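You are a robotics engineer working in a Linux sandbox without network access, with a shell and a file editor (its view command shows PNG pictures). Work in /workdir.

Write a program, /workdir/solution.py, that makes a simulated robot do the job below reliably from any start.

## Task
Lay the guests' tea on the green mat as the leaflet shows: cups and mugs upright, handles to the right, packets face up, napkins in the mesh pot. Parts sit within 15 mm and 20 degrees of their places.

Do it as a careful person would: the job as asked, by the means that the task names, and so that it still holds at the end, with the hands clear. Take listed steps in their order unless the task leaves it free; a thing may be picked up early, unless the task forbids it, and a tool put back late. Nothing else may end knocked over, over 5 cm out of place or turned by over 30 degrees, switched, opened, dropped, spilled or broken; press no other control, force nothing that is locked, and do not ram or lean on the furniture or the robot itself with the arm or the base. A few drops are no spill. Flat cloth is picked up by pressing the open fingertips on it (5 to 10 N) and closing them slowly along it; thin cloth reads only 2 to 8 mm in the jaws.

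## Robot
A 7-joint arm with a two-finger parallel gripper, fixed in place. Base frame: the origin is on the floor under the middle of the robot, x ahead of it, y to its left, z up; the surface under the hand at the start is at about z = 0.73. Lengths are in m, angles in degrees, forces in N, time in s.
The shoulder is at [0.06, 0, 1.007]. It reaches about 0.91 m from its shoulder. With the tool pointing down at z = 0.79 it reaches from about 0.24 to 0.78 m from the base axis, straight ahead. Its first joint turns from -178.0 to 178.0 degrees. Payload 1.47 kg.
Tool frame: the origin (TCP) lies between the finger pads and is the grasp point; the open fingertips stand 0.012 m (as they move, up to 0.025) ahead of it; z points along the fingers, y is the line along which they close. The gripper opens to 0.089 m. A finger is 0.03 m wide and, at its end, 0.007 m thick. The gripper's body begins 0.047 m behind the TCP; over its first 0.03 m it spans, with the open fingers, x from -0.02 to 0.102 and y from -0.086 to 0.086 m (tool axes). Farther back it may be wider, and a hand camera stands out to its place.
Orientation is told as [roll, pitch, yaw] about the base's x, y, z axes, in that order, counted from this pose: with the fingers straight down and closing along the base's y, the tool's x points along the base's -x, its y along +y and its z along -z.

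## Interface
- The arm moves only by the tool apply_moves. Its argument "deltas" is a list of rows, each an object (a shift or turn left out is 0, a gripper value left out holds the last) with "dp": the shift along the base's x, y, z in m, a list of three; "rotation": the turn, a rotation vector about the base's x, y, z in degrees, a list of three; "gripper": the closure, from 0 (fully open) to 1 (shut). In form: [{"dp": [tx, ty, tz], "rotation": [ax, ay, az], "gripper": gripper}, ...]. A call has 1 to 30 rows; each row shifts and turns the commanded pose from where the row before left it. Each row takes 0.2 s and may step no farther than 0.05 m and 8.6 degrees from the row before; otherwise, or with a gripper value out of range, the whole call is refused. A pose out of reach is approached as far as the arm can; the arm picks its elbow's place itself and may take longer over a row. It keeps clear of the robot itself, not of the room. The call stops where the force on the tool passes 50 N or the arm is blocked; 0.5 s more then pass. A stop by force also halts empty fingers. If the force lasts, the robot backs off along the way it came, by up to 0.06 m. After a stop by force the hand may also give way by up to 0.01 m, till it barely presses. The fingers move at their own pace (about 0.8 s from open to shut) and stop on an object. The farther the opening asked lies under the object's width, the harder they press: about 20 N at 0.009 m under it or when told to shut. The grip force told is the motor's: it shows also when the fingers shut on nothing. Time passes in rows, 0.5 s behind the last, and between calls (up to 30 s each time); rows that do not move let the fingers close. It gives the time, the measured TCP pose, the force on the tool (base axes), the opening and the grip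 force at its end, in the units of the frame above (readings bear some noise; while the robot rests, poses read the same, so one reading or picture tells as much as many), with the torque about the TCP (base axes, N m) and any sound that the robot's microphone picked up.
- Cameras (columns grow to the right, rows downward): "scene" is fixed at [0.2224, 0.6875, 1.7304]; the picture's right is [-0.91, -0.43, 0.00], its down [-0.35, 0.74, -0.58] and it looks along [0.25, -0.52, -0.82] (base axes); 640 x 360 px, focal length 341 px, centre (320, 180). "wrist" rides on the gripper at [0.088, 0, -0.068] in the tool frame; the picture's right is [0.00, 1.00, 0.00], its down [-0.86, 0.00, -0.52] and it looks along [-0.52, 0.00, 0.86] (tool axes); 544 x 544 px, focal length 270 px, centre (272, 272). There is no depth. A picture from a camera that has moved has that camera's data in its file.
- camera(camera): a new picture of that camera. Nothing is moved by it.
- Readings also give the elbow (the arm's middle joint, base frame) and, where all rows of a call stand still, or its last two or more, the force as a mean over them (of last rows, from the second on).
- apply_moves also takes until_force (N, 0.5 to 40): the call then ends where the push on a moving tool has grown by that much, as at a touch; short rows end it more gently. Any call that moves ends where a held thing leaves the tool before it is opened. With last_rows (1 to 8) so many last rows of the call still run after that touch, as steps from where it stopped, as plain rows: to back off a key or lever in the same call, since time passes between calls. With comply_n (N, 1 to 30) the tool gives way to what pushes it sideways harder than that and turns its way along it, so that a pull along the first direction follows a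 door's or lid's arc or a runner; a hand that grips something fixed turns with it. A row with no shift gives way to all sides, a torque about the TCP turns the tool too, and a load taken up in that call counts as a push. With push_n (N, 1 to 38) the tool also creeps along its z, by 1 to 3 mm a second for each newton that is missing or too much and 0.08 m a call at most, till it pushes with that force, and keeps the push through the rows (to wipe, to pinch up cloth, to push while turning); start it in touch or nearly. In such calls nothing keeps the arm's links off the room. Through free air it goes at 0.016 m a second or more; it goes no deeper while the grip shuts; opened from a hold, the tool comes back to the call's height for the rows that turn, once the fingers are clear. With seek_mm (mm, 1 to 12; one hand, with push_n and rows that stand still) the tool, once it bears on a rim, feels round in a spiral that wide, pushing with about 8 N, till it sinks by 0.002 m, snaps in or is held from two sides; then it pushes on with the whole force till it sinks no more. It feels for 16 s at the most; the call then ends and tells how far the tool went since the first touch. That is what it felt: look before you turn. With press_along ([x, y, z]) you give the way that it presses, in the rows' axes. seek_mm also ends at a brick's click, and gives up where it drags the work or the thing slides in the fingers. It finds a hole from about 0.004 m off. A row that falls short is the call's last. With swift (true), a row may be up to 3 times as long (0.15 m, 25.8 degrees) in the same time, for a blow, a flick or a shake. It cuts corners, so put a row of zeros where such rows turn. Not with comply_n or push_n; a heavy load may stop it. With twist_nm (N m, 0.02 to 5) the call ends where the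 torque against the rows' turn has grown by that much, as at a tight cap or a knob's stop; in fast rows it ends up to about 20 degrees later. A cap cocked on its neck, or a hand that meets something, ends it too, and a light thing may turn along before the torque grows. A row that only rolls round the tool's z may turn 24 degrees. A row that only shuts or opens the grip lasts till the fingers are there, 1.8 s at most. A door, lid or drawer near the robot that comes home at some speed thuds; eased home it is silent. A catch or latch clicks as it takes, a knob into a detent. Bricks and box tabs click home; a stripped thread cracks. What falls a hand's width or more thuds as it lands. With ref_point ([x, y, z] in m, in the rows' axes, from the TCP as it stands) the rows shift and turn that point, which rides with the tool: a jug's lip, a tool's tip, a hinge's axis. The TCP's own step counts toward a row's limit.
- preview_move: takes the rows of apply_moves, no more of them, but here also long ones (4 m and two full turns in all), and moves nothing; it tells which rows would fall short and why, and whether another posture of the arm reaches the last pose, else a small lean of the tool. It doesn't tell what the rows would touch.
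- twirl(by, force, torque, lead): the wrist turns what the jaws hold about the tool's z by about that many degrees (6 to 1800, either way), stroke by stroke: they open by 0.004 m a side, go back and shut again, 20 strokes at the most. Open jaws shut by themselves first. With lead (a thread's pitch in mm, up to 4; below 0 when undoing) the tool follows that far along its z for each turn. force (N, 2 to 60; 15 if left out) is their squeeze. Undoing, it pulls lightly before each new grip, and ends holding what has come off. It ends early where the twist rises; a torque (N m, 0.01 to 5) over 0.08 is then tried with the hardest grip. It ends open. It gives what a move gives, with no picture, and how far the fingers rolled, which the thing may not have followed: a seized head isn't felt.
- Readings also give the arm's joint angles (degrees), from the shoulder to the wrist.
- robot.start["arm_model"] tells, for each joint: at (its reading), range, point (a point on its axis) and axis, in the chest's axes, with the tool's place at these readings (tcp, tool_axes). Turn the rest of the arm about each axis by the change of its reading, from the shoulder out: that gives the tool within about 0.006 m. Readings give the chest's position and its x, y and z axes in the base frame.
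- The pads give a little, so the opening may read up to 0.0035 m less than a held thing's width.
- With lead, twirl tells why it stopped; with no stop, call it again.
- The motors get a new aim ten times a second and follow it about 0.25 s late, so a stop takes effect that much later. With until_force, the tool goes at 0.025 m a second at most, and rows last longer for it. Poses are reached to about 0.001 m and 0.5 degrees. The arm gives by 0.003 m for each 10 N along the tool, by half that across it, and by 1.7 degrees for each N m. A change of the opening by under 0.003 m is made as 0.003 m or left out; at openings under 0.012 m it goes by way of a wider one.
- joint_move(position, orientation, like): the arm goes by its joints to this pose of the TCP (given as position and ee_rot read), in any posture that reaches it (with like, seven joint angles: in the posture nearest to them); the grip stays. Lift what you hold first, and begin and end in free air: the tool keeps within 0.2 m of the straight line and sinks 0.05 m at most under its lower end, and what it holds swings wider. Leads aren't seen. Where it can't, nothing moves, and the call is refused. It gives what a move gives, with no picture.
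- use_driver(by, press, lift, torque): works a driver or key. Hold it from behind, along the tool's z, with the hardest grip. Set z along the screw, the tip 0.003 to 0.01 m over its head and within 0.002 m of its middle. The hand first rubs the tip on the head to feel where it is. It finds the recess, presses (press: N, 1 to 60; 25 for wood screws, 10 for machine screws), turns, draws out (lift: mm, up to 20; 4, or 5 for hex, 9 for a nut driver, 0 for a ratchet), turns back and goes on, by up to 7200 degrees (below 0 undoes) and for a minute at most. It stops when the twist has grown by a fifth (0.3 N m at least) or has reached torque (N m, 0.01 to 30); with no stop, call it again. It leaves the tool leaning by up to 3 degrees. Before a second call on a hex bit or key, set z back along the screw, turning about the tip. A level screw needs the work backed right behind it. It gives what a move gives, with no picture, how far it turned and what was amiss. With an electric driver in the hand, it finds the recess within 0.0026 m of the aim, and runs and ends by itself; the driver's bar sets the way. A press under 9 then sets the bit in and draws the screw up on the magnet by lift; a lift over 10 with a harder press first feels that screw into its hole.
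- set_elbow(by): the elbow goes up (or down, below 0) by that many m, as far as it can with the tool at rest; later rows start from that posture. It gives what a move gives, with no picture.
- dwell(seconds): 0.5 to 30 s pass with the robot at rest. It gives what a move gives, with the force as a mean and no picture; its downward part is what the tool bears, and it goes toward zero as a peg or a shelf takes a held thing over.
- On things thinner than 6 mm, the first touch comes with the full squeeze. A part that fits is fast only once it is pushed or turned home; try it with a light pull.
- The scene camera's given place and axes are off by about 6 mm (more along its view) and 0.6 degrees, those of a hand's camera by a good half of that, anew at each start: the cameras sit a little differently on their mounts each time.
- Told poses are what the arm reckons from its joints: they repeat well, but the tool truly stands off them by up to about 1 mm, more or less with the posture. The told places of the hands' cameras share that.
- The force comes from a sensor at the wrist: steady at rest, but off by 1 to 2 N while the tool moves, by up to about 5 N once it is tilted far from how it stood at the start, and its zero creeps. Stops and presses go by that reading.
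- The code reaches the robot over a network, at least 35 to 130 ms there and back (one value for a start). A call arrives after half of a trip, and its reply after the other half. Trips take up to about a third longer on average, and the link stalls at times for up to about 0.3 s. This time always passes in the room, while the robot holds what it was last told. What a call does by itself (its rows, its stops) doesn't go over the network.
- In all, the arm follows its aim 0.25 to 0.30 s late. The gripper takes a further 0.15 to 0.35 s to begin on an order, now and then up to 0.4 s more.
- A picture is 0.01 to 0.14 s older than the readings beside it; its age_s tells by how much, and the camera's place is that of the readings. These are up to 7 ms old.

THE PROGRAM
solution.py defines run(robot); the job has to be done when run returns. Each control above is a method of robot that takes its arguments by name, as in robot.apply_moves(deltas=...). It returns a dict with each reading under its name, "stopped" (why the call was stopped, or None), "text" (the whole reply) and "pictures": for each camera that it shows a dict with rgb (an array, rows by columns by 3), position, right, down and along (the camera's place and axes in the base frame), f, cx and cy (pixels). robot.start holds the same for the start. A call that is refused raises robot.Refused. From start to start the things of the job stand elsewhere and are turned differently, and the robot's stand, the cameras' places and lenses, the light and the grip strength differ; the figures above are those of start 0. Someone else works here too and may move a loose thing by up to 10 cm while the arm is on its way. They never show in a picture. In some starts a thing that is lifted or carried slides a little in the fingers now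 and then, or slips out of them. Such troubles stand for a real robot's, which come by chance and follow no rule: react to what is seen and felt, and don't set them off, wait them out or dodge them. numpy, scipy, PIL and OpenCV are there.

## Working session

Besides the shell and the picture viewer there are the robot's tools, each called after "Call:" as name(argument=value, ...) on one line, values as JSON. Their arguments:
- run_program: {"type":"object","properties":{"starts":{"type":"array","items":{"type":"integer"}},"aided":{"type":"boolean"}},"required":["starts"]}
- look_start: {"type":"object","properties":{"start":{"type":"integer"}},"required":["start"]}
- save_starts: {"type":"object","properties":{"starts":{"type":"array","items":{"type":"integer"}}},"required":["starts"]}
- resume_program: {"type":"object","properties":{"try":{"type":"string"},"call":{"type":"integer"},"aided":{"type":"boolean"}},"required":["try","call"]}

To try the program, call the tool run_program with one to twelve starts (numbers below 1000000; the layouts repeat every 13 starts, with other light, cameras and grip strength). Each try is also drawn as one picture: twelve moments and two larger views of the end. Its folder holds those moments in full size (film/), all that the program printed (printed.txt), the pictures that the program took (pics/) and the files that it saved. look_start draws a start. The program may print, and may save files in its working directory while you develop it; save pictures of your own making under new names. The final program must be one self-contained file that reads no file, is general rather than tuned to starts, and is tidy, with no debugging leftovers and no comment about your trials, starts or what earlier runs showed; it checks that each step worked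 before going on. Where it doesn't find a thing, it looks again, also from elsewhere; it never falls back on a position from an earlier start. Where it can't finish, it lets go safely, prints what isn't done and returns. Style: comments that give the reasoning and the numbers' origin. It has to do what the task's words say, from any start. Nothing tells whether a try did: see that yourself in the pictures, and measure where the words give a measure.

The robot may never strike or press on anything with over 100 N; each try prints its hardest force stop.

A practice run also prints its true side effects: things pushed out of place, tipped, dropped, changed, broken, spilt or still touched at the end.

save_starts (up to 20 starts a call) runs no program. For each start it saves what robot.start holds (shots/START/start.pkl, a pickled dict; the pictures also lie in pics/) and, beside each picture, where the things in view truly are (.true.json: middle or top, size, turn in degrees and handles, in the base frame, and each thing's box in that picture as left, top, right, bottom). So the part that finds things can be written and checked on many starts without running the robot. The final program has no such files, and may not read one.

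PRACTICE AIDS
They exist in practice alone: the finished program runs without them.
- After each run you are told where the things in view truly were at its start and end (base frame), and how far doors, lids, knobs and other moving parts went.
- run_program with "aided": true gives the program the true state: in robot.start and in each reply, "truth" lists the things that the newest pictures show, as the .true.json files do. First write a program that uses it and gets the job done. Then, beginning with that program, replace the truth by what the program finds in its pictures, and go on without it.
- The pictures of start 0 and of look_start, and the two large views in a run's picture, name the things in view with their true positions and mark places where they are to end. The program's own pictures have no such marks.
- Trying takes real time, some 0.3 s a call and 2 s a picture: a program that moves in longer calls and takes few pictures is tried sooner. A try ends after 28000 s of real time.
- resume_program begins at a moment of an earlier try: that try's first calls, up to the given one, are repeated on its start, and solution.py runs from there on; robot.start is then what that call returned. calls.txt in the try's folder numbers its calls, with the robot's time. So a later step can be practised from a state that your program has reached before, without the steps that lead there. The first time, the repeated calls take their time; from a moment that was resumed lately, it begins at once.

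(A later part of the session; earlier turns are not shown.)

Call:
run_program(starts=[196,197,198,199,200,201,202,203,204,205,206,207], aided=true)

```text
start 196: the program ran to its end; ended at 1618 s after 859 calls; force stops 0; side effects: none; picture: runs/057_start196/film.png
truly, at the start (base frame, m): banded saucer middle [0.327, -0.25, 0.74], turned 180.0 degrees; banded cup middle [0.308, 0.443, 0.762], turned -172.0 degrees; banded mug middle [0.415, 0.446, 0.77], turned -172.0 degrees; brass spoon middle [0.784, 0.28, 0.733], turned 166.0 degrees; banded saucer middle [0.32, -0.4, 0.74], turned 152.0 degrees; banded cup middle [0.311, 0.351, 0.762], turned 179.0 degrees; banded mug middle [0.418, 0.354, 0.77], turned 179.0 degrees; brass spoon middle [0.39, 0.183, 0.737], turned 85.0 degrees; orange snack packet middle [0.492, -0.308, 0.741], turned -88.0 degrees; purple snack packet middle [0.491, -0.41, 0.741], turned -90.0 degrees; blue snack packet middle [0.504, -0.223, 0.741], turned -89.0 degrees; small mesh pot middle [0.579, 0.309, 0.774], turned 166.0 degrees; napkin bundle middle [0.628, -0.34, 0.739], turned -13.0 degrees; green tea mat middle [0.427, 0.035, 0.732], turned -90.0 degrees; tea setting leaflet middle [0.736, 0.016, 0.863], turned -98.0 degrees
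truly, at the end (base frame, m): banded saucer middle [0.35, 0.174, 0.744], turned 150.0 degrees; banded cup middle [0.35, 0.163, 0.766], turned -93.0 degrees; banded mug middle [0.513, 0.19, 0.77], turned -82.0 degrees; brass spoon middle [0.347, 0.103, 0.737], turned 0.0 degrees; banded saucer middle [0.353, -0.072, 0.744], turned 92.0 degrees; banded cup middle [0.353, -0.086, 0.766], turned -93.0 degrees; banded mug middle [0.513, -0.13, 0.77], turned -91.0 degrees; brass spoon middle [0.347, -0.144, 0.737], turned 0.0 degrees; orange snack packet middle [0.509, 0.111, 0.745], turned -89.0 degrees; purple snack packet middle [0.509, 0.035, 0.745], turned -89.0 degrees; blue snack packet middle [0.51, -0.04, 0.745], turned -90.0 degrees; small mesh pot middle [0.383, 0.034, 0.778], turned 166.0 degrees; napkin bundle middle [0.383, 0.035, 0.796], turned 90.0 degrees; green tea mat middle [0.427, 0.035, 0.732], turned -90.0 degrees; tea setting leaflet middle [0.736, 0.016, 0.863], turned -98.0 degrees; cup tray middle [0.368, 0.399, 0.738], turned -88.0 degrees
truly, parts that move: yellow mailer right inner wall turns from 90 (shut) to 0 (open) degrees: 0 at the start, 0 to 0 on the way, 0 at the end; yellow mailer right front ear turns from 90 (shut) to 0 (open) degrees: -0 at the start, -0 to -0 on the way, -0 at the end
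mishap fetch orange packet | forced drop 51
mishap fetch mug | forced drop 93
mishap fetch mug | forced drop 76
mishap fetch mug | the jaws did not close on it
mishap fetch mug | forced drop 54
mishap fetch mug | the arm stopped (stopped in row 4: the held thing left the t
mishap fetch cup | forced drop 83
mishap fetch cup | forced drop 48

start 197: the program ran to its end; ended at 1469 s after 764 calls; force stops 0; side effects: none; picture: runs/057_start197/film.png
truly, at the start (base frame, m): banded saucer middle [0.324, -0.21, 0.74], turned 168.0 degrees; banded cup middle [0.316, 0.457, 0.762], turned -174.0 degrees; banded mug middle [0.423, 0.457, 0.77], turned -174.0 degrees; brass spoon middle [0.528, 0.197, 0.737], turned 160.0 degrees; banded saucer middle [0.326, -0.366, 0.74], turned 60.0 degrees; banded cup middle [0.316, 0.365, 0.762], turned 177.0 degrees; banded mug middle [0.423, 0.365, 0.77], turned 177.0 degrees; brass spoon middle [0.729, 0.415, 0.736], turned -177.0 degrees; orange snack packet middle [0.477, -0.267, 0.741], turned -90.0 degrees; purple snack packet middle [0.502, -0.355, 0.741], turned -100.0 degrees; blue snack packet middle [0.504, -0.175, 0.741], turned -87.0 degrees; small mesh pot middle [0.559, 0.371, 0.774], turned 173.0 degrees; napkin bundle middle [0.694, -0.246, 0.739], turned 32.0 degrees; green tea mat middle [0.427, 0.085, 0.732], turned -90.0 degrees; tea setting leaflet middle [0.716, 0.125, 0.863], turned -91.0 degrees
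truly, at the end (base frame, m): banded saucer middle [0.351, 0.224, 0.744], turned 114.0 degrees; banded cup middle [0.35, 0.214, 0.766], turned -92.0 degrees; banded mug middle [0.511, 0.238, 0.77], turned -92.0 degrees; brass spoon middle [0.35, -0.093, 0.737], turned 0.0 degrees; banded saucer middle [0.351, -0.02, 0.744], turned 104.0 degrees; banded cup middle [0.351, -0.032, 0.766], turned -92.0 degrees; banded mug middle [0.512, -0.079, 0.77], turned -91.0 degrees; brass spoon middle [0.348, 0.153, 0.737], turned 0.0 degrees; orange snack packet middle [0.509, 0.16, 0.745], turned -90.0 degrees; purple snack packet middle [0.51, 0.084, 0.745], turned -90.0 degrees; blue snack packet middle [0.509, 0.01, 0.745], turned -90.0 degrees; small mesh pot middle [0.382, 0.085, 0.778], turned 173.0 degrees; napkin bundle middle [0.381, 0.085, 0.796], turned 90.0 degrees; green tea mat middle [0.427, 0.085, 0.732], turned -90.0 degrees; tea setting leaflet middle [0.716, 0.125, 0.863], turned -91.0 degrees; cup tray middle [0.374, 0.411, 0.738], turned -90.0 degrees
truly, parts that move: yellow mailer right inner wall turns from 90 (shut) to 0 (open) degrees: 0 at the start, 0 to 0 on the way, 0 at the end
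mishap fetch mug | forced drop 16
mishap fetch mug | forced drop 90
mishap fetch mug | forced drop 21
mishap fetch saucer | forced drop 90
mishap fetch saucer | forced drop 34
mishap fetch cup | forced drop 88
mishap fetch cup | forced drop 29
mishap fetch spoon | forced drop 14

start 198: the program ran to its end; ended at 1214 s after 637 calls; force stops 0; side effects: none; picture: runs/057_start198/film.png
truly, at the start (base frame, m): banded saucer middle [0.345, -0.268, 0.74], turned -121.0 degrees; banded cup middle [0.32, 0.4, 0.762], turned -169.0 degrees; banded mug middle [0.427, 0.408, 0.77], turned -169.0 degrees; brass spoon middle [0.666, 0.346, 0.733], turned -115.0 degrees; banded saucer middle [0.314, -0.433, 0.74], turned 41.0 degrees; banded cup middle [0.327, 0.308, 0.762], turned -178.0 degrees; banded mug middle [0.434, 0.317, 0.77], turned -178.0 degrees; brass spoon middle [0.499, 0.116, 0.737], turned -126.0 degrees; orange snack packet middle [0.506, -0.366, 0.741], turned -88.0 degrees; purple snack packet middle [0.483, -0.451, 0.741], turned -84.0 degrees; blue snack packet middle [0.499, -0.289, 0.741], turned -89.0 degrees; small mesh pot middle [0.573, 0.278, 0.774], turned -176.0 degrees; napkin bundle middle [0.662, -0.337, 0.739], turned -26.0 degrees; cup tray middle [0.381, 0.359, 0.738], turned -85.0 degrees; spoon rest middle [0.561, 0.379, 0.735], turned -90.0 degrees; green tea mat middle [0.427, -0.015, 0.732], turned -90.0 degrees
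truly, at the end (base frame, m): banded saucer middle [0.351, 0.125, 0.744], turned -152.0 degrees; banded cup middle [0.352, 0.114, 0.766], turned -89.0 degrees; banded mug middle [0.513, 0.14, 0.77], turned -88.0 degrees; brass spoon middle [0.349, 0.053, 0.737], turned 0.0 degrees; banded saucer middle [0.353, -0.122, 0.744], turned 41.0 degrees; banded cup middle [0.354, -0.131, 0.766], turned -87.0 degrees; banded mug middle [0.513, -0.179, 0.77], turned -91.0 degrees; brass spoon middle [0.352, -0.193, 0.737], turned 0.0 degrees; orange snack packet middle [0.509, 0.061, 0.745], turned -91.0 degrees; purple snack packet middle [0.511, -0.015, 0.745], turned -90.0 degrees; blue snack packet middle [0.51, -0.089, 0.745], turned -90.0 degrees; small mesh pot middle [0.383, -0.015, 0.778], turned -176.0 degrees; napkin bundle middle [0.382, -0.015, 0.796], turned -90.0 degrees; green tea mat middle [0.427, -0.015, 0.732], turned -90.0 degrees; tea setting leaflet middle [0.702, 0.003, 0.863], turned -90.0 degrees
truly, parts that move: yellow mailer right inner wall turns from 90 (shut) to 0 (open) degrees: 0 at the start, 0 to 0 on the way, 0 at the end; yellow mailer right front ear turns from 90 (shut) to 0 (open) degrees: -0 at the start, -0 to -0 on the way, -0 at the end
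mishap fetch mug | forced drop 46

start 199: the program ran to its end; ended at 1421 s after 778 calls; force stops 0; side effects: none; picture: runs/057_start199/film.png
truly, at the start (base frame, m): banded saucer middle [0.34, -0.147, 0.74], turned 180.0 degrees; banded cup middle [0.317, 0.515, 0.762], turned -172.0 degrees; banded mug middle [0.424, 0.518, 0.77], turned -172.0 degrees; brass spoon middle [0.475, 0.236, 0.737], turned -160.0 degrees; banded saucer middle [0.346, -0.291, 0.74], turned -128.0 degrees; banded cup middle [0.32, 0.423, 0.762], turned 179.0 degrees; banded mug middle [0.427, 0.426, 0.77], turned 179.0 degrees; brass spoon middle [0.397, 0.307, 0.737], turned 178.0 degrees; orange snack packet middle [0.507, -0.209, 0.741], turned -92.0 degrees; purple snack packet middle [0.522, -0.315, 0.741], turned -90.0 degrees; blue snack packet middle [0.504, -0.123, 0.741], turned -89.0 degrees; small mesh pot middle [0.766, 0.422, 0.774], turned 92.0 degrees; napkin bundle middle [0.722, -0.177, 0.739], turned 27.0 degrees; green tea mat middle [0.427, 0.135, 0.732], turned -90.0 degrees; tea setting leaflet middle [0.719, 0.125, 0.863], turned -93.0 degrees
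truly, at the end (base frame, m): banded saucer middle [0.351, 0.275, 0.744], turned -122.0 degrees; banded cup middle [0.351, 0.262, 0.766], turned -89.0 degrees; banded mug middle [0.511, 0.288, 0.77], turned -92.0 degrees; brass spoon middle [0.351, -0.045, 0.737], turned -1.0 degrees; banded saucer middle [0.352, 0.031, 0.744], turned -130.0 degrees; banded cup middle [0.352, 0.019, 0.766], turned -86.0 degrees; banded mug middle [0.511, -0.031, 0.77], turned -90.0 degrees; brass spoon middle [0.35, 0.202, 0.737], turned 0.0 degrees; orange snack packet middle [0.51, 0.211, 0.745], turned -88.0 degrees; purple snack packet middle [0.51, 0.134, 0.745], turned -90.0 degrees; blue snack packet middle [0.51, 0.06, 0.745], turned -90.0 degrees; small mesh pot middle [0.382, 0.133, 0.778], turned 29.0 degrees; napkin bundle middle [0.381, 0.133, 0.796], turned 90.0 degrees; green tea mat middle [0.427, 0.135, 0.732], turned -90.0 degrees; tea setting leaflet middle [0.719, 0.125, 0.863], turned -93.0 degrees; cup tray middle [0.376, 0.471, 0.738], turned -88.0 degrees
truly, parts that move: yellow mailer right inner wall turns from 90 (shut) to 0 (open) degrees: 0 at the start, 0 to 0 on the way, 0 at the end
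mishap fetch orange packet | forced drop 13
mishap fetch purple packet | forced drop 40
mishap fetch purple packet | forced drop 72
mishap fetch mug | forced drop 58
mishap fetch mug | forced drop 50
mishap fetch saucer | forced drop 9

start 200: the program ran to its end; ended at 2203 s after 1121 calls; force stops 0; side effects: none; picture: runs/057_start200/film.png
truly, at the start (base frame, m): banded saucer middle [0.328, -0.231, 0.74], turned -111.0 degrees; banded cup middle [0.326, 0.446, 0.762], turned 178.0 degrees; banded mug middle [0.432, 0.43, 0.77], turned 178.0 degrees; brass spoon middle [0.76, 0.398, 0.733], turned -108.0 degrees; banded saucer middle [0.31, -0.386, 0.74], turned -180.0 degrees; banded cup middle [0.313, 0.354, 0.762], turned 169.0 degrees; banded mug middle [0.419, 0.339, 0.77], turned 169.0 degrees; brass spoon middle [0.554, 0.223, 0.737], turned -150.0 degrees; orange snack packet middle [0.485, -0.306, 0.741], turned -86.0 degrees; purple snack packet middle [0.49, -0.407, 0.741], turned -96.0 degrees; blue snack packet middle [0.504, -0.223, 0.741], turned -89.0 degrees; small mesh pot middle [0.573, 0.319, 0.774], turned -178.0 degrees; napkin bundle middle [0.679, -0.321, 0.739], turned -24.0 degrees; green tea mat middle [0.427, 0.035, 0.732], turned -90.0 degrees; cup tray middle [0.377, 0.392, 0.738], turned -98.0 degrees
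truly, at the end (base frame, m): banded saucer middle [0.351, 0.176, 0.744], turned -140.0 degrees; banded cup middle [0.351, 0.164, 0.766], turned -88.0 degrees; banded mug middle [0.512, 0.187, 0.77], turned -88.0 degrees; brass spoon middle [0.35, 0.102, 0.737], turned 1.0 degrees; banded saucer middle [0.352, -0.073, 0.744], turned 179.0 degrees; banded cup middle [0.352, -0.083, 0.766], turned -92.0 degrees; banded mug middle [0.513, -0.125, 0.77], turned -91.0 degrees; brass spoon middle [0.351, -0.143, 0.737], turned 0.0 degrees; orange snack packet middle [0.509, 0.111, 0.745], turned -90.0 degrees; purple snack packet middle [0.509, 0.034, 0.745], turned -89.0 degrees; blue snack packet middle [0.51, -0.04, 0.745], turned -90.0 degrees; small mesh pot middle [0.383, 0.035, 0.778], turned -178.0 degrees; napkin bundle middle [0.376, 0.034, 0.796], turned -90.0 degrees; green tea mat middle [0.427, 0.035, 0.732], turned -90.0 degrees; tea setting leaflet middle [0.737, 0.013, 0.863], turned -96.0 degrees; cup tray middle [0.377, 0.392, 0.738], turned -98.0 degrees
truly, parts that move: yellow mailer right inner wall turns from 90 (shut) to 0 (open) degrees: 0 at the start, 0 to 0 on the way, 0 at the end; yellow mailer right wall top turns from 90 (shut) to 0 (open) degrees: 0 at the start, 0 to 0 on the way, 0 at the end; yellow mailer right front ear turns from 90 (shut) to 0 (open) degrees: -0 at the start, -0 to -0 on the way, -0 at the end
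mishap fetch purple packet | forced drop 81
mishap fetch blue packet | forced drop 73
mishap fetch blue packet | forced drop 79
mishap fetch mug | forced drop 33
mishap fetch mug | forced drop 52
mishap fetch mug | forced drop 1
mishap fetch cup | forced drop 57
mishap fetch spoon | the arm stopped (stopped in row 7: the held thing left the t
mishap fetch spoon | forced drop 24
mishap fetch spoon | the jaws did not close on it
mishap fetch spoon | the jaws did not close on it
mishap fetch spoon | the jaws did not close on it
mishap fetch spoon | the jaws did not close on it
mishap fetch spoon | the jaws did not close on it
mishap fetch spoon | the jaws did not close on it
mishap fetch spoon | the jaws did not close on it
mishap fetch spoon | the jaws did not close on it
mishap fetch spoon | the jaws did not close on it
mishap fetch mug | forced drop 4
mishap fetch spoon | the jaws did not close on it

start 201: the program ran to its end; ended at 1780 s after 910 calls; force stops 0; side effects: none; picture: runs/057_start201/film.png
truly, at the start (base frame, m): banded saucer middle [0.438, -0.217, 0.74], turned -180.0 degrees; banded cup middle [0.404, 0.462, 0.762], turned -174.0 degrees; banded mug middle [0.511, 0.462, 0.77], turned -174.0 degrees; brass spoon middle [0.448, 0.567, 0.733], turned -173.0 degrees; banded saucer middle [0.445, -0.36, 0.74], turned 101.0 degrees; banded cup middle [0.404, 0.369, 0.762], turned 177.0 degrees; banded mug middle [0.512, 0.37, 0.77], turned 177.0 degrees; brass spoon middle [0.862, 0.335, 0.733], turned -124.0 degrees; orange snack packet middle [0.61, -0.261, 0.741], turned -80.0 degrees; purple snack packet middle [0.589, -0.362, 0.741], turned -85.0 degrees; blue snack packet middle [0.599, -0.173, 0.741],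 turned -89.0 degrees; small mesh pot middle [0.69, 0.375, 0.774], turned -171.0 degrees; napkin bundle middle [0.767, -0.249, 0.739], turned 11.0 degrees; cup tray middle [0.462, 0.416, 0.738], turned -90.0 degrees; green tea mat middle [0.527, 0.085, 0.732], turned -90.0 degrees; spoon rest middle [0.661, 0.479, 0.735], turned -90.0 degrees
truly, at the end (base frame, m): banded saucer middle [0.452, 0.225, 0.744], turned -121.0 degrees; banded cup middle [0.452, 0.215, 0.766], turned -88.0 degrees; banded mug middle [0.611, 0.237, 0.77], turned -91.0 degrees; brass spoon middle [0.448, 0.152, 0.737], turned 0.0 degrees; banded saucer middle [0.45, -0.02, 0.744], turned 132.0 degrees; banded cup middle [0.449, -0.032, 0.766], turned -91.0 degrees; banded mug middle [0.611, -0.081, 0.77], turned -88.0 degrees; brass spoon middle [0.449, -0.094, 0.737], turned -1.0 degrees; orange snack packet middle [0.61, 0.16, 0.745], turned -90.0 degrees; purple snack packet middle [0.61, 0.084, 0.745], turned -90.0 degrees; blue snack packet middle [0.609, 0.01, 0.745], turned -90.0 degrees; small mesh pot middle [0.483, 0.085, 0.778], turned -178.0 degrees; napkin bundle middle [0.481, 0.084, 0.796], turned -89.0 degrees; green tea mat middle [0.527, 0.085, 0.732], turned -90.0 degrees; tea setting leaflet middle [0.807, 0.044, 0.863], turned -89.0 degrees; cup tray middle [0.462, 0.416, 0.738], turned -89.0 degrees
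truly, parts that move: yellow mailer right inner wall turns from 90 (shut) to 0 (open) degrees: 0 at the start, 0 to 0 on the way, 0 at the end; yellow mailer right wall top turns from 90 (shut) to 0 (open) degrees: 0 at the start, 0 to 0 on the way, 0 at the end; yellow mailer right front ear turns from 90 (shut) to 0 (open) degrees: -0 at the start, -0 to -0 on the way, -0 at the end
mishap fetch orange packet | the arm stopped (stopped in row 6: the held thing left the t
mishap fetch purple packet | the arm stopped (stopped in row 7: the held thing left the t
mishap fetch mug | forced drop 93
mishap fetch mug | forced drop 94
mishap fetch mug | forced drop 45
mishap fetch mug | forced drop 38
mishap fetch mug | forced drop 42
mishap fetch cup | forced drop 30
mishap fetch cup | it is no longer where it was
mishap fetch spoon | the arm stopped (stopped in row 10: the held thing left the 
mishap fetch pot | the arm stopped (stopped in row 6: the held thing left the t

start 202: the program ran to its end; ended at 1565 s after 768 calls; force stops 0; side effects: none; picture: runs/057_start202/film.png
truly, at the start (base frame, m): banded saucer middle [0.348, -0.269, 0.74], turned 65.0 degrees; banded cup middle [0.328, 0.454, 0.762], turned -174.0 degrees; banded mug middle [0.435, 0.454, 0.77], turned -174.0 degrees; brass spoon middle [0.551, 0.362, 0.744], turned -83.0 degrees; banded saucer middle [0.384, -0.421, 0.74], turned 73.0 degrees; banded cup middle [0.328, 0.362, 0.762], turned 177.0 degrees; banded mug middle [0.435, 0.362, 0.77], turned 177.0 degrees; brass spoon middle [0.597, 0.518, 0.733], turned -39.0 degrees; orange snack packet middle [0.492, -0.308, 0.741], turned -88.0 degrees; purple snack packet middle [0.611, -0.413, 0.741], turned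 -90.0 degrees; blue snack packet middle [0.51, -0.223, 0.741], turned -88.0 degrees; small mesh pot middle [0.716, 0.319, 0.774], turned -17.0 degrees; napkin bundle middle [0.723, -0.279, 0.739], turned -28.0 degrees; green tea mat middle [0.427, 0.035, 0.732], turned -90.0 degrees; tea setting leaflet middle [0.727, 0.026, 0.863], turned -92.0 degrees; cup tray middle [0.386, 0.409, 0.738], turned -90.0 degrees
truly, at the end (base frame, m): banded saucer middle [0.354, 0.179, 0.744], turned 110.0 degrees; banded cup middle [0.355, 0.168, 0.766], turned -84.0 degrees; banded mug middle [0.511, 0.189, 0.77], turned -89.0 degrees; brass spoon middle [0.35, -0.143, 0.737], turned 0.0 degrees; banded saucer middle [0.352, -0.07, 0.744], turned 104.0 degrees; banded cup middle [0.352, -0.081, 0.766], turned -90.0 degrees; banded mug middle [0.512, -0.129, 0.77], turned -89.0 degrees; brass spoon middle [0.349, 0.103, 0.737], turned 0.0 degrees; orange snack packet middle [0.509, 0.11, 0.745], turned -90.0 degrees; purple snack packet middle [0.509, 0.035, 0.745], turned -90.0 degrees; blue snack packet middle [0.509, -0.04, 0.745], turned -90.0 degrees; small mesh pot middle [0.381, 0.035, 0.778], turned -49.0 degrees; napkin bundle middle [0.38, 0.035, 0.796], turned 90.0 degrees; green tea mat middle [0.427, 0.035, 0.732], turned -90.0 degrees; tea setting leaflet middle [0.727, 0.026, 0.863], turned -92.0 degrees
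truly, parts that move: yellow mailer right inner wall turns from 90 (shut) to 0 (open) degrees: 0 at the start, 0 to 0 on the way, 0 at the end; yellow mailer right wall top turns from 90 (shut) to 0 (open) degrees: 0 at the start, 0 to 0 on the way, 0 at the end; yellow mailer right back ear turns from 90 (shut) to 0 (open) degrees: 0 at the start, 0 to 0 on the way, 0 at the end; yellow mailer right front ear turns from 90 (shut) to 0 (open) degrees: -0 at the start, -0 to -0 on the way, -0 at the end; yellow mailer right lid wing turns from 90 (shut) to 0 (open) degrees: 0 at the start, 0 to 0 on the way, 0 at the end
mishap fetch purple packet | forced drop 30
mishap fetch mug | the arm stopped (stopped in row 5: the held thing left the t
mishap fetch cup | forced drop 47

start 203: the program ran to its end; ended at 1551 s after 784 calls; force stops 0; side effects: none; picture: runs/057_start203/film.png
truly, at the start (base frame, m): banded saucer middle [0.359, -0.165, 0.74], turned 178.0 degrees; banded cup middle [0.377, 0.474, 0.762], turned 180.0 degrees; banded mug middle [0.484, 0.463, 0.77], turned 180.0 degrees; brass spoon middle [0.618, 0.397, 0.744], turned -83.0 degrees; banded saucer middle [0.379, -0.323, 0.74], turned -63.0 degrees; banded cup middle [0.367, 0.383, 0.762], turned 171.0 degrees; banded mug middle [0.474, 0.372, 0.77], turned 171.0 degrees; brass spoon middle [0.68, 0.456, 0.733], turned -82.0 degrees; orange snack packet middle [0.539, -0.261, 0.741], turned -92.0 degrees; purple snack packet middle [0.574, -0.362, 0.741], turned -86.0 degrees; blue snack packet middle [0.541, -0.183, 0.741], turned -89.0 degrees; small mesh pot middle [0.749, 0.396, 0.774], turned 77.0 degrees; napkin bundle middle [0.707, -0.237, 0.739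], turned -24.0 degrees
truly, at the end (base frame, m): banded saucer middle [0.401, 0.225, 0.744], turned 133.0 degrees; banded cup middle [0.401, 0.212, 0.766], turned -93.0 degrees; banded mug middle [0.561, 0.238, 0.77], turned -90.0 degrees; brass spoon middle [0.399, -0.094, 0.737], turned 0.0 degrees; banded saucer middle [0.402, -0.022, 0.744], turned -63.0 degrees; banded cup middle [0.401, -0.034, 0.766], turned -88.0 degrees; banded mug middle [0.562, -0.081, 0.77], turned -92.0 degrees; brass spoon middle [0.399, 0.152, 0.737], turned -1.0 degrees; orange snack packet middle [0.561, 0.16, 0.745], turned -89.0 degrees; purple snack packet middle [0.56, 0.086, 0.745], turned -85.0 degrees; blue snack packet middle [0.559, 0.011, 0.745], turned -88.0 degrees; small mesh pot middle [0.432, 0.083, 0.778], turned 100.0 degrees; napkin bundle middle [0.439, 0.083, 0.796], turned -90.0 degrees; green tea mat middle [0.477, 0.085, 0.732], turned -90.0 degrees; tea setting leaflet middle [0.781, 0.062, 0.863], turned -94.0 degrees; spoon rest middle [0.561, 0.36, 0.735], turned -121.0 degrees
truly, parts that move: yellow mailer right inner wall turns from 90 (shut) to 0 (open) degrees: 0 at the start, 0 to 0 on the way, 0 at the end
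mishap fetch orange packet | forced drop 45
mishap fetch blue packet | forced drop 10
mishap fetch mug | forced drop 60
mishap fetch mug | forced drop 64
mishap fetch cup | forced drop 0
mishap look spoon | it is no longer where it was
mishap look spoon | it is no longer where it was
mishap fetch pot | forced drop 73
mishap fetch napkins | forced drop 23

start 204: the program ran to its end; ended at 1813 s after 916 calls; force stops 0; side effects: none; picture: runs/057_start204/film.png
truly, at the start (base frame, m): banded saucer middle [0.488, 0.082, 0.74], turned 143.0 degrees; banded cup middle [-0.034, 0.57, 0.762], turned -135.0 degrees; banded mug middle [0.049, 0.637, 0.77], turned -135.0 degrees; banded saucer middle [0.595, -0.027, 0.74], turned -139.0 degrees; banded cup middle [0.023, 0.498, 0.762], turned -144.0 degrees; banded mug middle [0.107, 0.565, 0.77], turned -144.0 degrees; brass spoon middle [0.218, 0.441, 0.737], turned 38.0 degrees; orange snack packet middle [0.654, 0.142, 0.741], turned -41.0 degrees; purple snack packet middle [0.726, 0.077, 0.741], turned -44.0 degrees; blue snack packet middle [0.58, 0.181, 0.741], turned -43.0 degrees; small mesh pot middle [0.255, 0.614, 0.774], turned -139.0 degrees; napkin bundle middle [0.754, 0.225, 0.739], turned 43.0 degrees; green tea mat middle [0.348, 0.327, 0.732], turned -45.0 degrees; tea setting leaflet middle [0.552, 0.527, 0.863], turned -42.0 degrees
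truly, at the end (base frame, m): banded saucer middle [0.197, 0.371, 0.744], turned -142.0 degrees; banded cup middle [0.205, 0.363, 0.766], turned -46.0 degrees; banded mug middle [0.299, 0.495, 0.77], turned -47.0 degrees; brass spoon middle [0.246, 0.32, 0.737], turned 45.0 degrees; banded saucer middle [0.371, 0.198, 0.744], turned -136.0 degrees; banded cup middle [0.378, 0.191, 0.766], turned -44.0 degrees; banded mug middle [0.525, 0.27, 0.77], turned -46.0 degrees; brass spoon middle [0.421, 0.146, 0.737], turned 45.0 degrees; orange snack packet middle [0.353, 0.438, 0.745], turned -45.0 degrees; purple snack packet middle [0.407, 0.385, 0.745], turned -45.0 degrees; blue snack packet middle [0.461, 0.333, 0.745], turned -45.0 degrees; small mesh pot middle [0.316, 0.294, 0.778], turned -129.0 degrees; napkin bundle middle [0.316, 0.293, 0.796], turned 136.0 degrees; green tea mat middle [0.348, 0.327, 0.732], turned -45.0 degrees; tea setting leaflet middle [0.552, 0.527, 0.863], turned -42.0 degrees
truly, parts that move: yellow mailer right inner wall turns from 90 (shut) to 0 (open) degrees: 0 at the start, 0 to 0 on the way, 0 at the end
mishap fetch mug | forced drop 1
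mishap fetch mug | forced drop 34
mishap fetch mug | forced drop 41
mishap fetch spoon | forced drop 98
mishap fetch saucer | forced drop 54
mishap fetch saucer | forced drop 27
mishap fetch saucer | forced drop 42
mishap fetch cup | forced drop 7
mishap fetch cup | forced drop 59
mishap fetch cup | it is no longer where it was
mishap fetch cup | it is no longer where it was
mishap fetch cup | forced drop 36
mishap fetch spoon | the arm stopped (stopped in row 6: the held thing left the t
mishap fetch pot | forced drop 18
mishap fetch pot | the arm stopped (stopped in row 8: the held thing left the t

start 205: the program ran to its end; ended at 2891 s after 1456 calls; force stops 0; side effects: guest mug broken; picture: runs/057_start205/film.png
truly, at the start (base frame, m): banded saucer middle [0.313, -0.208, 0.74], turned -81.0 degrees; banded cup middle [0.313, 0.44, 0.762], turned -171.0 degrees; banded mug middle [0.42, 0.445, 0.77], turned -171.0 degrees; brass spoon middle [0.512, 0.162, 0.737], turned -109.0 degrees; banded saucer middle [0.341, -0.377, 0.74], turned 56.0 degrees; banded cup middle [0.317, 0.348, 0.762], turned 180.0 degrees; banded mug middle [0.424, 0.353, 0.77], turned 180.0 degrees; brass spoon middle [0.658, 0.506, 0.733], turned -21.0 degrees; orange snack packet middle [0.495, -0.311, 0.741], turned -91.0 degrees; purple snack packet middle [0.548, -0.413, 0.741], turned -89.0 degrees; blue snack packet middle [0.482, -0.23, 0.741], turned -84.0 degrees; small mesh pot middle [0.556, 0.31, 0.774], turned -178.0 degrees; napkin bundle middle [0.597, -0.267, 0.739], turned 1.0 degrees; green tea mat middle [0.427, 0.035, 0.732], turned -90.0 degrees; tea setting leaflet middle [0.729, 0.039, 0.863], turned -93.0 degrees
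truly, at the end (base frame, m): banded saucer middle [0.35, 0.174, 0.744], turned -51.0 degrees; banded cup middle [0.351, 0.163, 0.766], turned -85.0 degrees; banded mug middle [0.512, 0.188, 0.77], turned -90.0 degrees; brass spoon middle [0.35, -0.144, 0.737], turned 0.0 degrees; banded saucer middle [0.353, -0.071, 0.744], turned 56.0 degrees; banded cup middle [0.352, -0.081, 0.766], turned -92.0 degrees; brass spoon middle [0.349, 0.102, 0.737], turned 1.0 degrees; orange snack packet middle [0.508, 0.109, 0.745], turned -90.0 degrees; purple snack packet middle [0.509, 0.034, 0.745], turned -92.0 degrees; blue snack packet middle [0.509, -0.041, 0.745], turned -89.0 degrees; small mesh pot middle [0.383, 0.034, 0.778], turned -179.0 degrees; napkin bundle middle [0.38, 0.033, 0.796], turned 90.0 degrees; green tea mat middle [0.427, 0.035, 0.732], turned -90.0 degrees; tea setting leaflet middle [0.729, 0.039, 0.863], turned -93.0 degrees
truly, parts that move: yellow mailer right inner wall turns from 90 (shut) to 0 (open) degrees: 0 at the start, 0 to 0 on the way, 0 at the end; yellow mailer right front ear turns from 90 (shut) to 0 (open) degrees: -0 at the start, -0 to -0 on the way, -0 at the end; yellow mailer right lid wing turns from 90 (shut) to 0 (open) degrees: 0 at the start, 0 to 0 on the way, 0 at the end; yellow mailer right wall top turns from 90 (shut) to 0 (open) degrees: 0 at the start, 0 to 0 on the way, 0 at the end
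mishap fetch mug | forced drop 31
mishap fetch mug | forced drop 26
mishap fetch cup | forced drop 20
mishap fetch napkins | forced drop 16
mishap fetch mug | forced drop 32
mishap look mug | it is not to be seen
mishap fetch cup | it is no longer where it was
mishap fetch cup | it is no longer where it was
mishap look mug | it is not to be seen
mishap final | it is nowhere to be seen
mishap final | it is nowhere to be seen
mishap final | it is nowhere to be seen
mishap final | it is nowhere to be seen
mishap final | it is nowhere to be seen
mishap final | it is nowhere to be seen
Not done: the mug: it is nowhere to be seen

start 206: the program ran to its end; ended at 1445 s after 721 calls; force stops 0; side effects: none; picture: runs/057_start206/film.png
truly, at the start (base frame, m): banded saucer middle [0.309, -0.305, 0.741], turned 39.0 degrees; banded cup middle [0.321, 0.318, 0.762], turned -177.0 degrees; banded mug middle [0.428, 0.312, 0.77], turned -177.0 degrees; brass spoon middle [0.561, 0.414, 0.743], turned 73.0 degrees; banded saucer middle [0.34, -0.463, 0.74], turned 171.0 degrees; banded cup middle [0.316, 0.226, 0.762], turned 174.0 degrees; banded mug middle [0.423, 0.22, 0.77], turned 174.0 degrees; brass spoon middle [0.743, 0.285, 0.733], turned -125.0 degrees; orange snack packet middle [0.48, -0.406, 0.741], turned -93.0 degrees; purple snack packet middle [0.497, -0.503, 0.741], turned -98.0 degrees; blue snack packet middle [0.504, -0.323, 0.741], turned -89.0 degrees; small mesh pot middle [0.559, 0.225, 0.774], turned 179.0 degrees; napkin bundle middle [0.623, -0.404, 0.739], turned 15.0 degrees; green tea mat middle [0.427, -0.065, 0.732], turned -90.0 degrees
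truly, at the end (base frame, m): banded saucer middle [0.352, 0.078, 0.744], turned 86.0 degrees; banded cup middle [0.351, 0.064, 0.766], turned -89.0 degrees; banded mug middle [0.511, 0.088, 0.77], turned -93.0 degrees; brass spoon middle [0.352, 0.003, 0.737], turned -1.0 degrees; banded saucer middle [0.352, -0.17, 0.744], turned 175.0 degrees; banded cup middle [0.349, -0.182, 0.766], turned -96.0 degrees; banded mug middle [0.512, -0.23, 0.77], turned -85.0 degrees; brass spoon middle [0.346, -0.243, 0.737], turned 0.0 degrees; orange snack packet middle [0.51, 0.01, 0.745], turned -90.0 degrees; purple snack packet middle [0.51, -0.066, 0.745], turned -90.0 degrees; blue snack packet middle [0.509, -0.141, 0.745], turned -90.0 degrees; small mesh pot middle [0.384, -0.065, 0.778], turned 179.0 degrees; napkin bundle middle [0.381, -0.063, 0.796], turned 89.0 degrees; green tea mat middle [0.427, -0.065, 0.732], turned -90.0 degrees; tea setting leaflet middle [0.731, -0.063, 0.863], turned -95.0 degrees; cup tray middle [0.38, 0.271, 0.738], turned -93.0 degrees
truly, parts that move: yellow mailer right inner wall turns from 90 (shut) to 0 (open) degrees: 0 at the start, 0 to 0 on the way, 0 at the end; yellow mailer right lid wing turns from 90 (shut) to 0 (open) degrees: 0 at the start, 0 to 0 on the way, 0 at the end
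mishap fetch mug | forced drop 17
mishap fetch saucer | forced drop 45
mishap fetch cup | forced drop 27
mishap fetch cup | forced drop 84
mishap fetch spoon | the arm stopped (stopped in row 4: the held thing left the t

start 207: the program ran to its end; ended at 1321 s after 706 calls; force stops 0; side effects: none; picture: runs/057_start207/film.png
truly, at the start (base frame, m): banded saucer middle [0.321, -0.28, 0.74], turned 16.0 degrees; banded cup middle [0.321, 0.397, 0.762], turned -174.0 degrees; banded mug middle [0.428, 0.397, 0.77], turned -174.0 degrees; brass spoon middle [0.704, 0.266, 0.733], turned 161.0 degrees; banded saucer middle [0.309, -0.438, 0.74], turned 101.0 degrees; banded cup middle [0.321, 0.304, 0.762], turned 177.0 degrees; banded mug middle [0.429, 0.305, 0.77], turned 177.0 degrees; brass spoon middle [0.535, 0.129, 0.737], turned -173.0 degrees; orange snack packet middle [0.494, -0.365, 0.741], turned -90.0 degrees; purple snack packet middle [0.482, -0.456, 0.741], turned 102.0 degrees; blue snack packet middle [0.49, -0.257, 0.741], turned -102.0 degrees; small mesh pot middle [0.563, 0.267, 0.774], turned -179.0 degrees; napkin bundle middle [0.624, -0.354, 0.739], turned 9.0 degrees; cup tray middle [0.379, 0.351, 0.738], turned -90.0 degrees; spoon rest middle [0.561, 0.379, 0.735], turned -90.0 degrees; green tea mat middle [0.427, -0.015, 0.732], turned -90.0 degrees
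truly, at the end (base frame, m): banded saucer middle [0.352, 0.125, 0.744], turned -14.0 degrees; banded cup middle [0.353, 0.113, 0.766], turned -87.0 degrees; banded mug middle [0.511, 0.138, 0.77], turned -92.0 degrees; brass spoon middle [0.35, 0.052, 0.737], turned 0.0 degrees; banded saucer middle [0.353, -0.119, 0.744], turned 100.0 degrees; banded cup middle [0.354, -0.13, 0.766], turned -88.0 degrees; banded mug middle [0.512, -0.18, 0.77], turned -91.0 degrees; brass spoon middle [0.351, -0.194, 0.737], turned 0.0 degrees; orange snack packet middle [0.511, 0.059, 0.745], turned -83.0 degrees; purple snack packet middle [0.51, -0.015, 0.745], turned -90.0 degrees; blue snack packet middle [0.509, -0.09, 0.745], turned -90.0 degrees; small mesh pot middle [0.379, -0.019, 0.778], turned 173.0 degrees; napkin bundle middle [0.378, -0.019, 0.796], turned 90.0 degrees; green tea mat middle [0.427, -0.015, 0.732], turned -90.0 degrees; tea setting leaflet middle [0.743, -0.027, 0.863], turned -96.0 degrees; cup tray middle [0.379, 0.351, 0.738], turned -90.0 degrees
truly, parts that move: yellow mailer right inner wall turns from 90 (shut) to 0 (open) degrees: 0 at the start, 0 to 0 on the way, 0 at the end; yellow mailer right front ear turns from 90 (shut) to 0 (open) degrees: -0 at the start, -0 to -0 on the way, -0 at the end
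mishap fetch orange packet | forced drop 97
mishap fetch pot | forced drop 86
```

```bash
cd /workdir && diff -r src /tmp/src_v11 && echo same && wc -l src/*.py && grep -v "  #" runs/057_start205/log.txt | grep -i mug | head -60
```

```text
same
   151 src/1_geometry.py
   224 src/2_arm.py
   143 src/3_pictures.py
   141 src/4_finding.py
   453 src/5_things.py
   136 src/6_room.py
   356 src/7_planning.py
   512 src/8_job.py
  2116 total
FOUND mug ('(0.012 0.315 -0.004 179)', 1)
FOUND mug ('(0.009 0.412 -0.004 -170)', 1)
LOOK mug 1 (0.011 0.319 -0.004 -180) ERR [-0.5  0.9] dyaw 1 tilt 180 foot 0.734
FETCH mug [0.    0.    0.049] yaw 0 lean 0
LOOK mug 1 (-0.063 0.164 0.000 -34) ERR [0.4 1.5] dyaw -2 tilt 180 foot 0.734
FETCH mug [0.006 0.    0.047] yaw -0 lean 30
LOOK mug 0 (-0.064 0.163 0.000 137) ERR [-0.7 -0.3] dyaw -2 tilt 0 foot 0.734
FETCH mug [0.    0.    0.049] yaw 0 lean 0
LOOK mug 0 (0.085 -0.152 0.000 -88) ERR [0.3 0.6] dyaw -0 tilt 0 foot 0.734
LOOK mug 1 (0.008 0.412 -0.004 -171) ERR [ 0.1 -0.3] dyaw 0 tilt 180 foot 0.734
FETCH mug [-0.    -0.     0.049] yaw 180 lean 0
LOOK mug 1 (-0.063 0.163 0.000 -32) ERR [1.4 1.1] dyaw -2 tilt 180 foot 0.734
FETCH mug [0.006 0.    0.047] yaw -0 lean 30
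DROP mug 8 33 (-0.078 0.170 0.049 -30)
PRINT mishap fetch mug | forced drop 31
LOOK mug 1 (-0.073 0.177 0.000 -34) ERR [0.9 2.1] dyaw -3 tilt 180 foot 0.734
FETCH mug [0.006 0.    0.047] yaw -0 lean 30
LOOK mug 0 (-0.064 0.162 0.000 137) ERR [-0.1  0.2] dyaw -1 tilt 0 foot 0.734
FETCH mug [0.    0.    0.049] yaw 0 lean 0
DROP mug 24 35 (0.037 0.165 0.045 -14)
PRINT mishap fetch mug | forced drop 26
LOOK mug 0 (0.035 0.165 0.000 -7) ERR [-0.7  0.4] dyaw 0 tilt 0 foot 0.734
FETCH mug [-0.    -0.     0.049] yaw 180 lean 0
LOOK mug 0 (0.085 0.165 0.000 -88) ERR [-1.  -0.5] dyaw 2 tilt 0 foot 0.734
NOT THERE mug
NOT THERE mug
NOT THERE mug
NOT THERE mug
NOT THERE mug
NOT THERE mug
NOT THERE mug
NOT THERE mug
NOT THERE mug
NOT THERE mug
LOOK mug 0 (0.085 -0.152 0.000 -90) ERR [0.5 0.6] dyaw -2 tilt 0 foot 0.734
FETCH mug [0.    0.    0.049] yaw 0 lean 0
DROP mug 17 19 (-0.094 -0.383 0.045 -50)
PRINT mishap fetch mug | forced drop 32
PRINT mishap look mug | it is not to be seen
LOOK mug 3 (-0.099 -0.055 0.000 119) ERR [-183.6 -221.6] dyaw -150 tilt 0 foot 0.734
FETCH mug [-0.043 -0.     0.058] yaw 180 lean 20
LOOK mug 2 (0.084 -0.372 -0.004 -64) ERR [   1.3 -537.8] dyaw 26 tilt 0 foot 0.734
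FETCH mug [-0.019  0.     0.046] yaw -0 lean 30
LOOK mug 0 (0.079 -0.388 -0.004 1) ERR [  -3.7 -554. ] dyaw 92 tilt 0 foot 0.734
FETCH mug [0.    0.    0.049] yaw 0 lean 0
LOOK mug 0 (0.085 -0.152 0.000 -94) ERR [   1.1 -317.7] dyaw -4 tilt 0 foot 0.734
NOT THERE mug
LOOK mug 0 (0.085 -0.152 0.000 -94) ERR [   0.6 -317.9] dyaw -4 tilt 0 foot 0.734
NOT THERE mug
NOT THERE mug
NOT THERE mug
NOT THERE mug
NOT THERE mug
NOT THERE mug
PRINT mishap look mug | it is not to be seen
PRINT Not done: the mug: it is nowhere to be seen
```

```bash
cd /workdir && grep -v "  #" runs/057_start200/log.txt | grep -i spoon | head -80
```

```text
FOUND spoon ('(0.128 0.189 0.000 -150)', 0)
FOUND spoon ('(0.334 0.361 -0.004 -109)', 0)
LOOK spoon 0 (0.127 0.187 0.000 -150) ERR [-0.5 -1.1] dyaw 1 tilt 0 foot 0.734
FETCH spoon [ 0.004 -0.     0.025] yaw 180 lean 0
LOOK spoon 0 (0.104 -0.292 -0.004 -136) ERR [ 0.2 -0.2] dyaw -0 tilt 0 foot 0.730
NOT THERE spoon
NOT THERE spoon
LOOK spoon 0 (0.116 -0.303 -0.004 -155) ERR [-0.8 -0.6] dyaw 0 tilt 0 foot 0.730
FETCH spoon [-0.045  0.     0.028] yaw -0 lean 15
LOOK spoon 0 (-0.075 -0.178 0.000 0) ERR [ 2.3 -0.6] dyaw 1 tilt 0 foot 0.734
LOOK spoon 0 (0.335 0.361 -0.004 -107) ERR [ 0.9 -0.5] dyaw 1 tilt 0 foot 0.730
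FETCH spoon [ 0.007 -0.     0.029] yaw 180 lean 30
PRINT mishap fetch spoon | the arm stopped (stopped in row 7: the held thing left the t
LOOK spoon 0 (0.314 0.329 -0.004 -111) ERR [-0.8  0.2] dyaw -1 tilt 0 foot 0.730
FETCH spoon [-0.005 -0.     0.029] yaw 180 lean 30
LOOK spoon 0 (0.126 -0.318 -0.004 -135) ERR [-0.6 -1.1] dyaw -0 tilt 0 foot 0.730
FETCH spoon [-0.045  0.     0.028] yaw -0 lean 15
DROP spoon 10 25 (0.153 -0.144 0.038 -82)
PRINT mishap fetch spoon | forced drop 24
LOOK spoon 0 (0.158 -0.135 -0.004 -90) ERR [ 0.6 -1.5] dyaw 3 tilt 32 foot 0.727
FETCH spoon [-0.011 -0.     0.029] yaw 180 lean 30
PRINT mishap fetch spoon | the jaws did not close on it
LOOK spoon 0 (0.162 -0.135 -0.004 -90) ERR [ 1.8 -0.5] dyaw 1 tilt 25 foot 0.727
FETCH spoon [-0.011  0.     0.029] yaw 0 lean 30
PRINT mishap fetch spoon | the jaws did not close on it
LOOK spoon 0 (0.167 -0.136 -0.004 -95) ERR [-0.3 -1.5] dyaw 0 tilt 0 foot 0.730
FETCH spoon [-0.045 -0.     0.028] yaw 180 lean 15
PRINT mishap fetch spoon | the jaws did not close on it
LOOK spoon 0 (0.167 -0.135 -0.004 -95) ERR [ 0.  -0.8] dyaw 0 tilt 0 foot 0.730
LOOK spoon 0 (0.166 -0.135 -0.004 -95) ERR [-0.7 -1. ] dyaw 0 tilt 0 foot 0.730
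FETCH spoon [-0.045  0.     0.028] yaw -0 lean 15
PRINT mishap fetch spoon | the jaws did not close on it
LOOK spoon 0 (0.167 -0.135 -0.004 -94) ERR [ 0.6 -0.9] dyaw 1 tilt 0 foot 0.730
FETCH spoon [-0.045 -0.     0.028] yaw 180 lean 15
PRINT mishap fetch spoon | the jaws did not close on it
LOOK spoon 0 (0.167 -0.135 -0.004 -95) ERR [ 0.1 -0.8] dyaw 0 tilt 0 foot 0.730
FETCH spoon [-0.023  0.     0.028] yaw -0 lean 15
PRINT mishap fetch spoon | the jaws did not close on it
LOOK spoon 0 (0.167 -0.135 -0.004 -95) ERR [-0.2 -0.8] dyaw 0 tilt 0 foot 0.730
FETCH spoon [-0.045  0.     0.028] yaw -0 lean 15
PRINT mishap fetch spoon | the jaws did not close on it
LOOK spoon 0 (0.167 -0.135 -0.004 -95) ERR [-0.1 -0.3] dyaw 0 tilt 0 foot 0.730
FETCH spoon [-0.023 -0.     0.028] yaw 180 lean 15
PRINT mishap fetch spoon | the jaws did not close on it
LOOK spoon 0 (0.168 -0.136 -0.004 -94) ERR [ 0.7 -1.4] dyaw 1 tilt 0 foot 0.730
FETCH spoon [-0.045 -0.     0.028] yaw 180 lean 15
PRINT mishap fetch spoon | the jaws did not close on it
NOT THERE spoon
LOOK spoon 0 (0.167 -0.135 -0.004 -95) ERR [-0.1 -0.9] dyaw 0 tilt 0 foot 0.730
FETCH spoon [-0.045  0.     0.028] yaw -0 lean 15
PRINT mishap fetch spoon | the jaws did not close on it
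LOOK spoon 0 (0.167 -0.136 -0.004 -95) ERR [-0.2 -1.4] dyaw 0 tilt 0 foot 0.730
FETCH spoon [-0.045 -0.     0.028] yaw 180 lean 15
LOOK spoon 0 (-0.076 0.068 0.000 2) ERR [1.4 0.2] dyaw 1 tilt 0 foot 0.734
```

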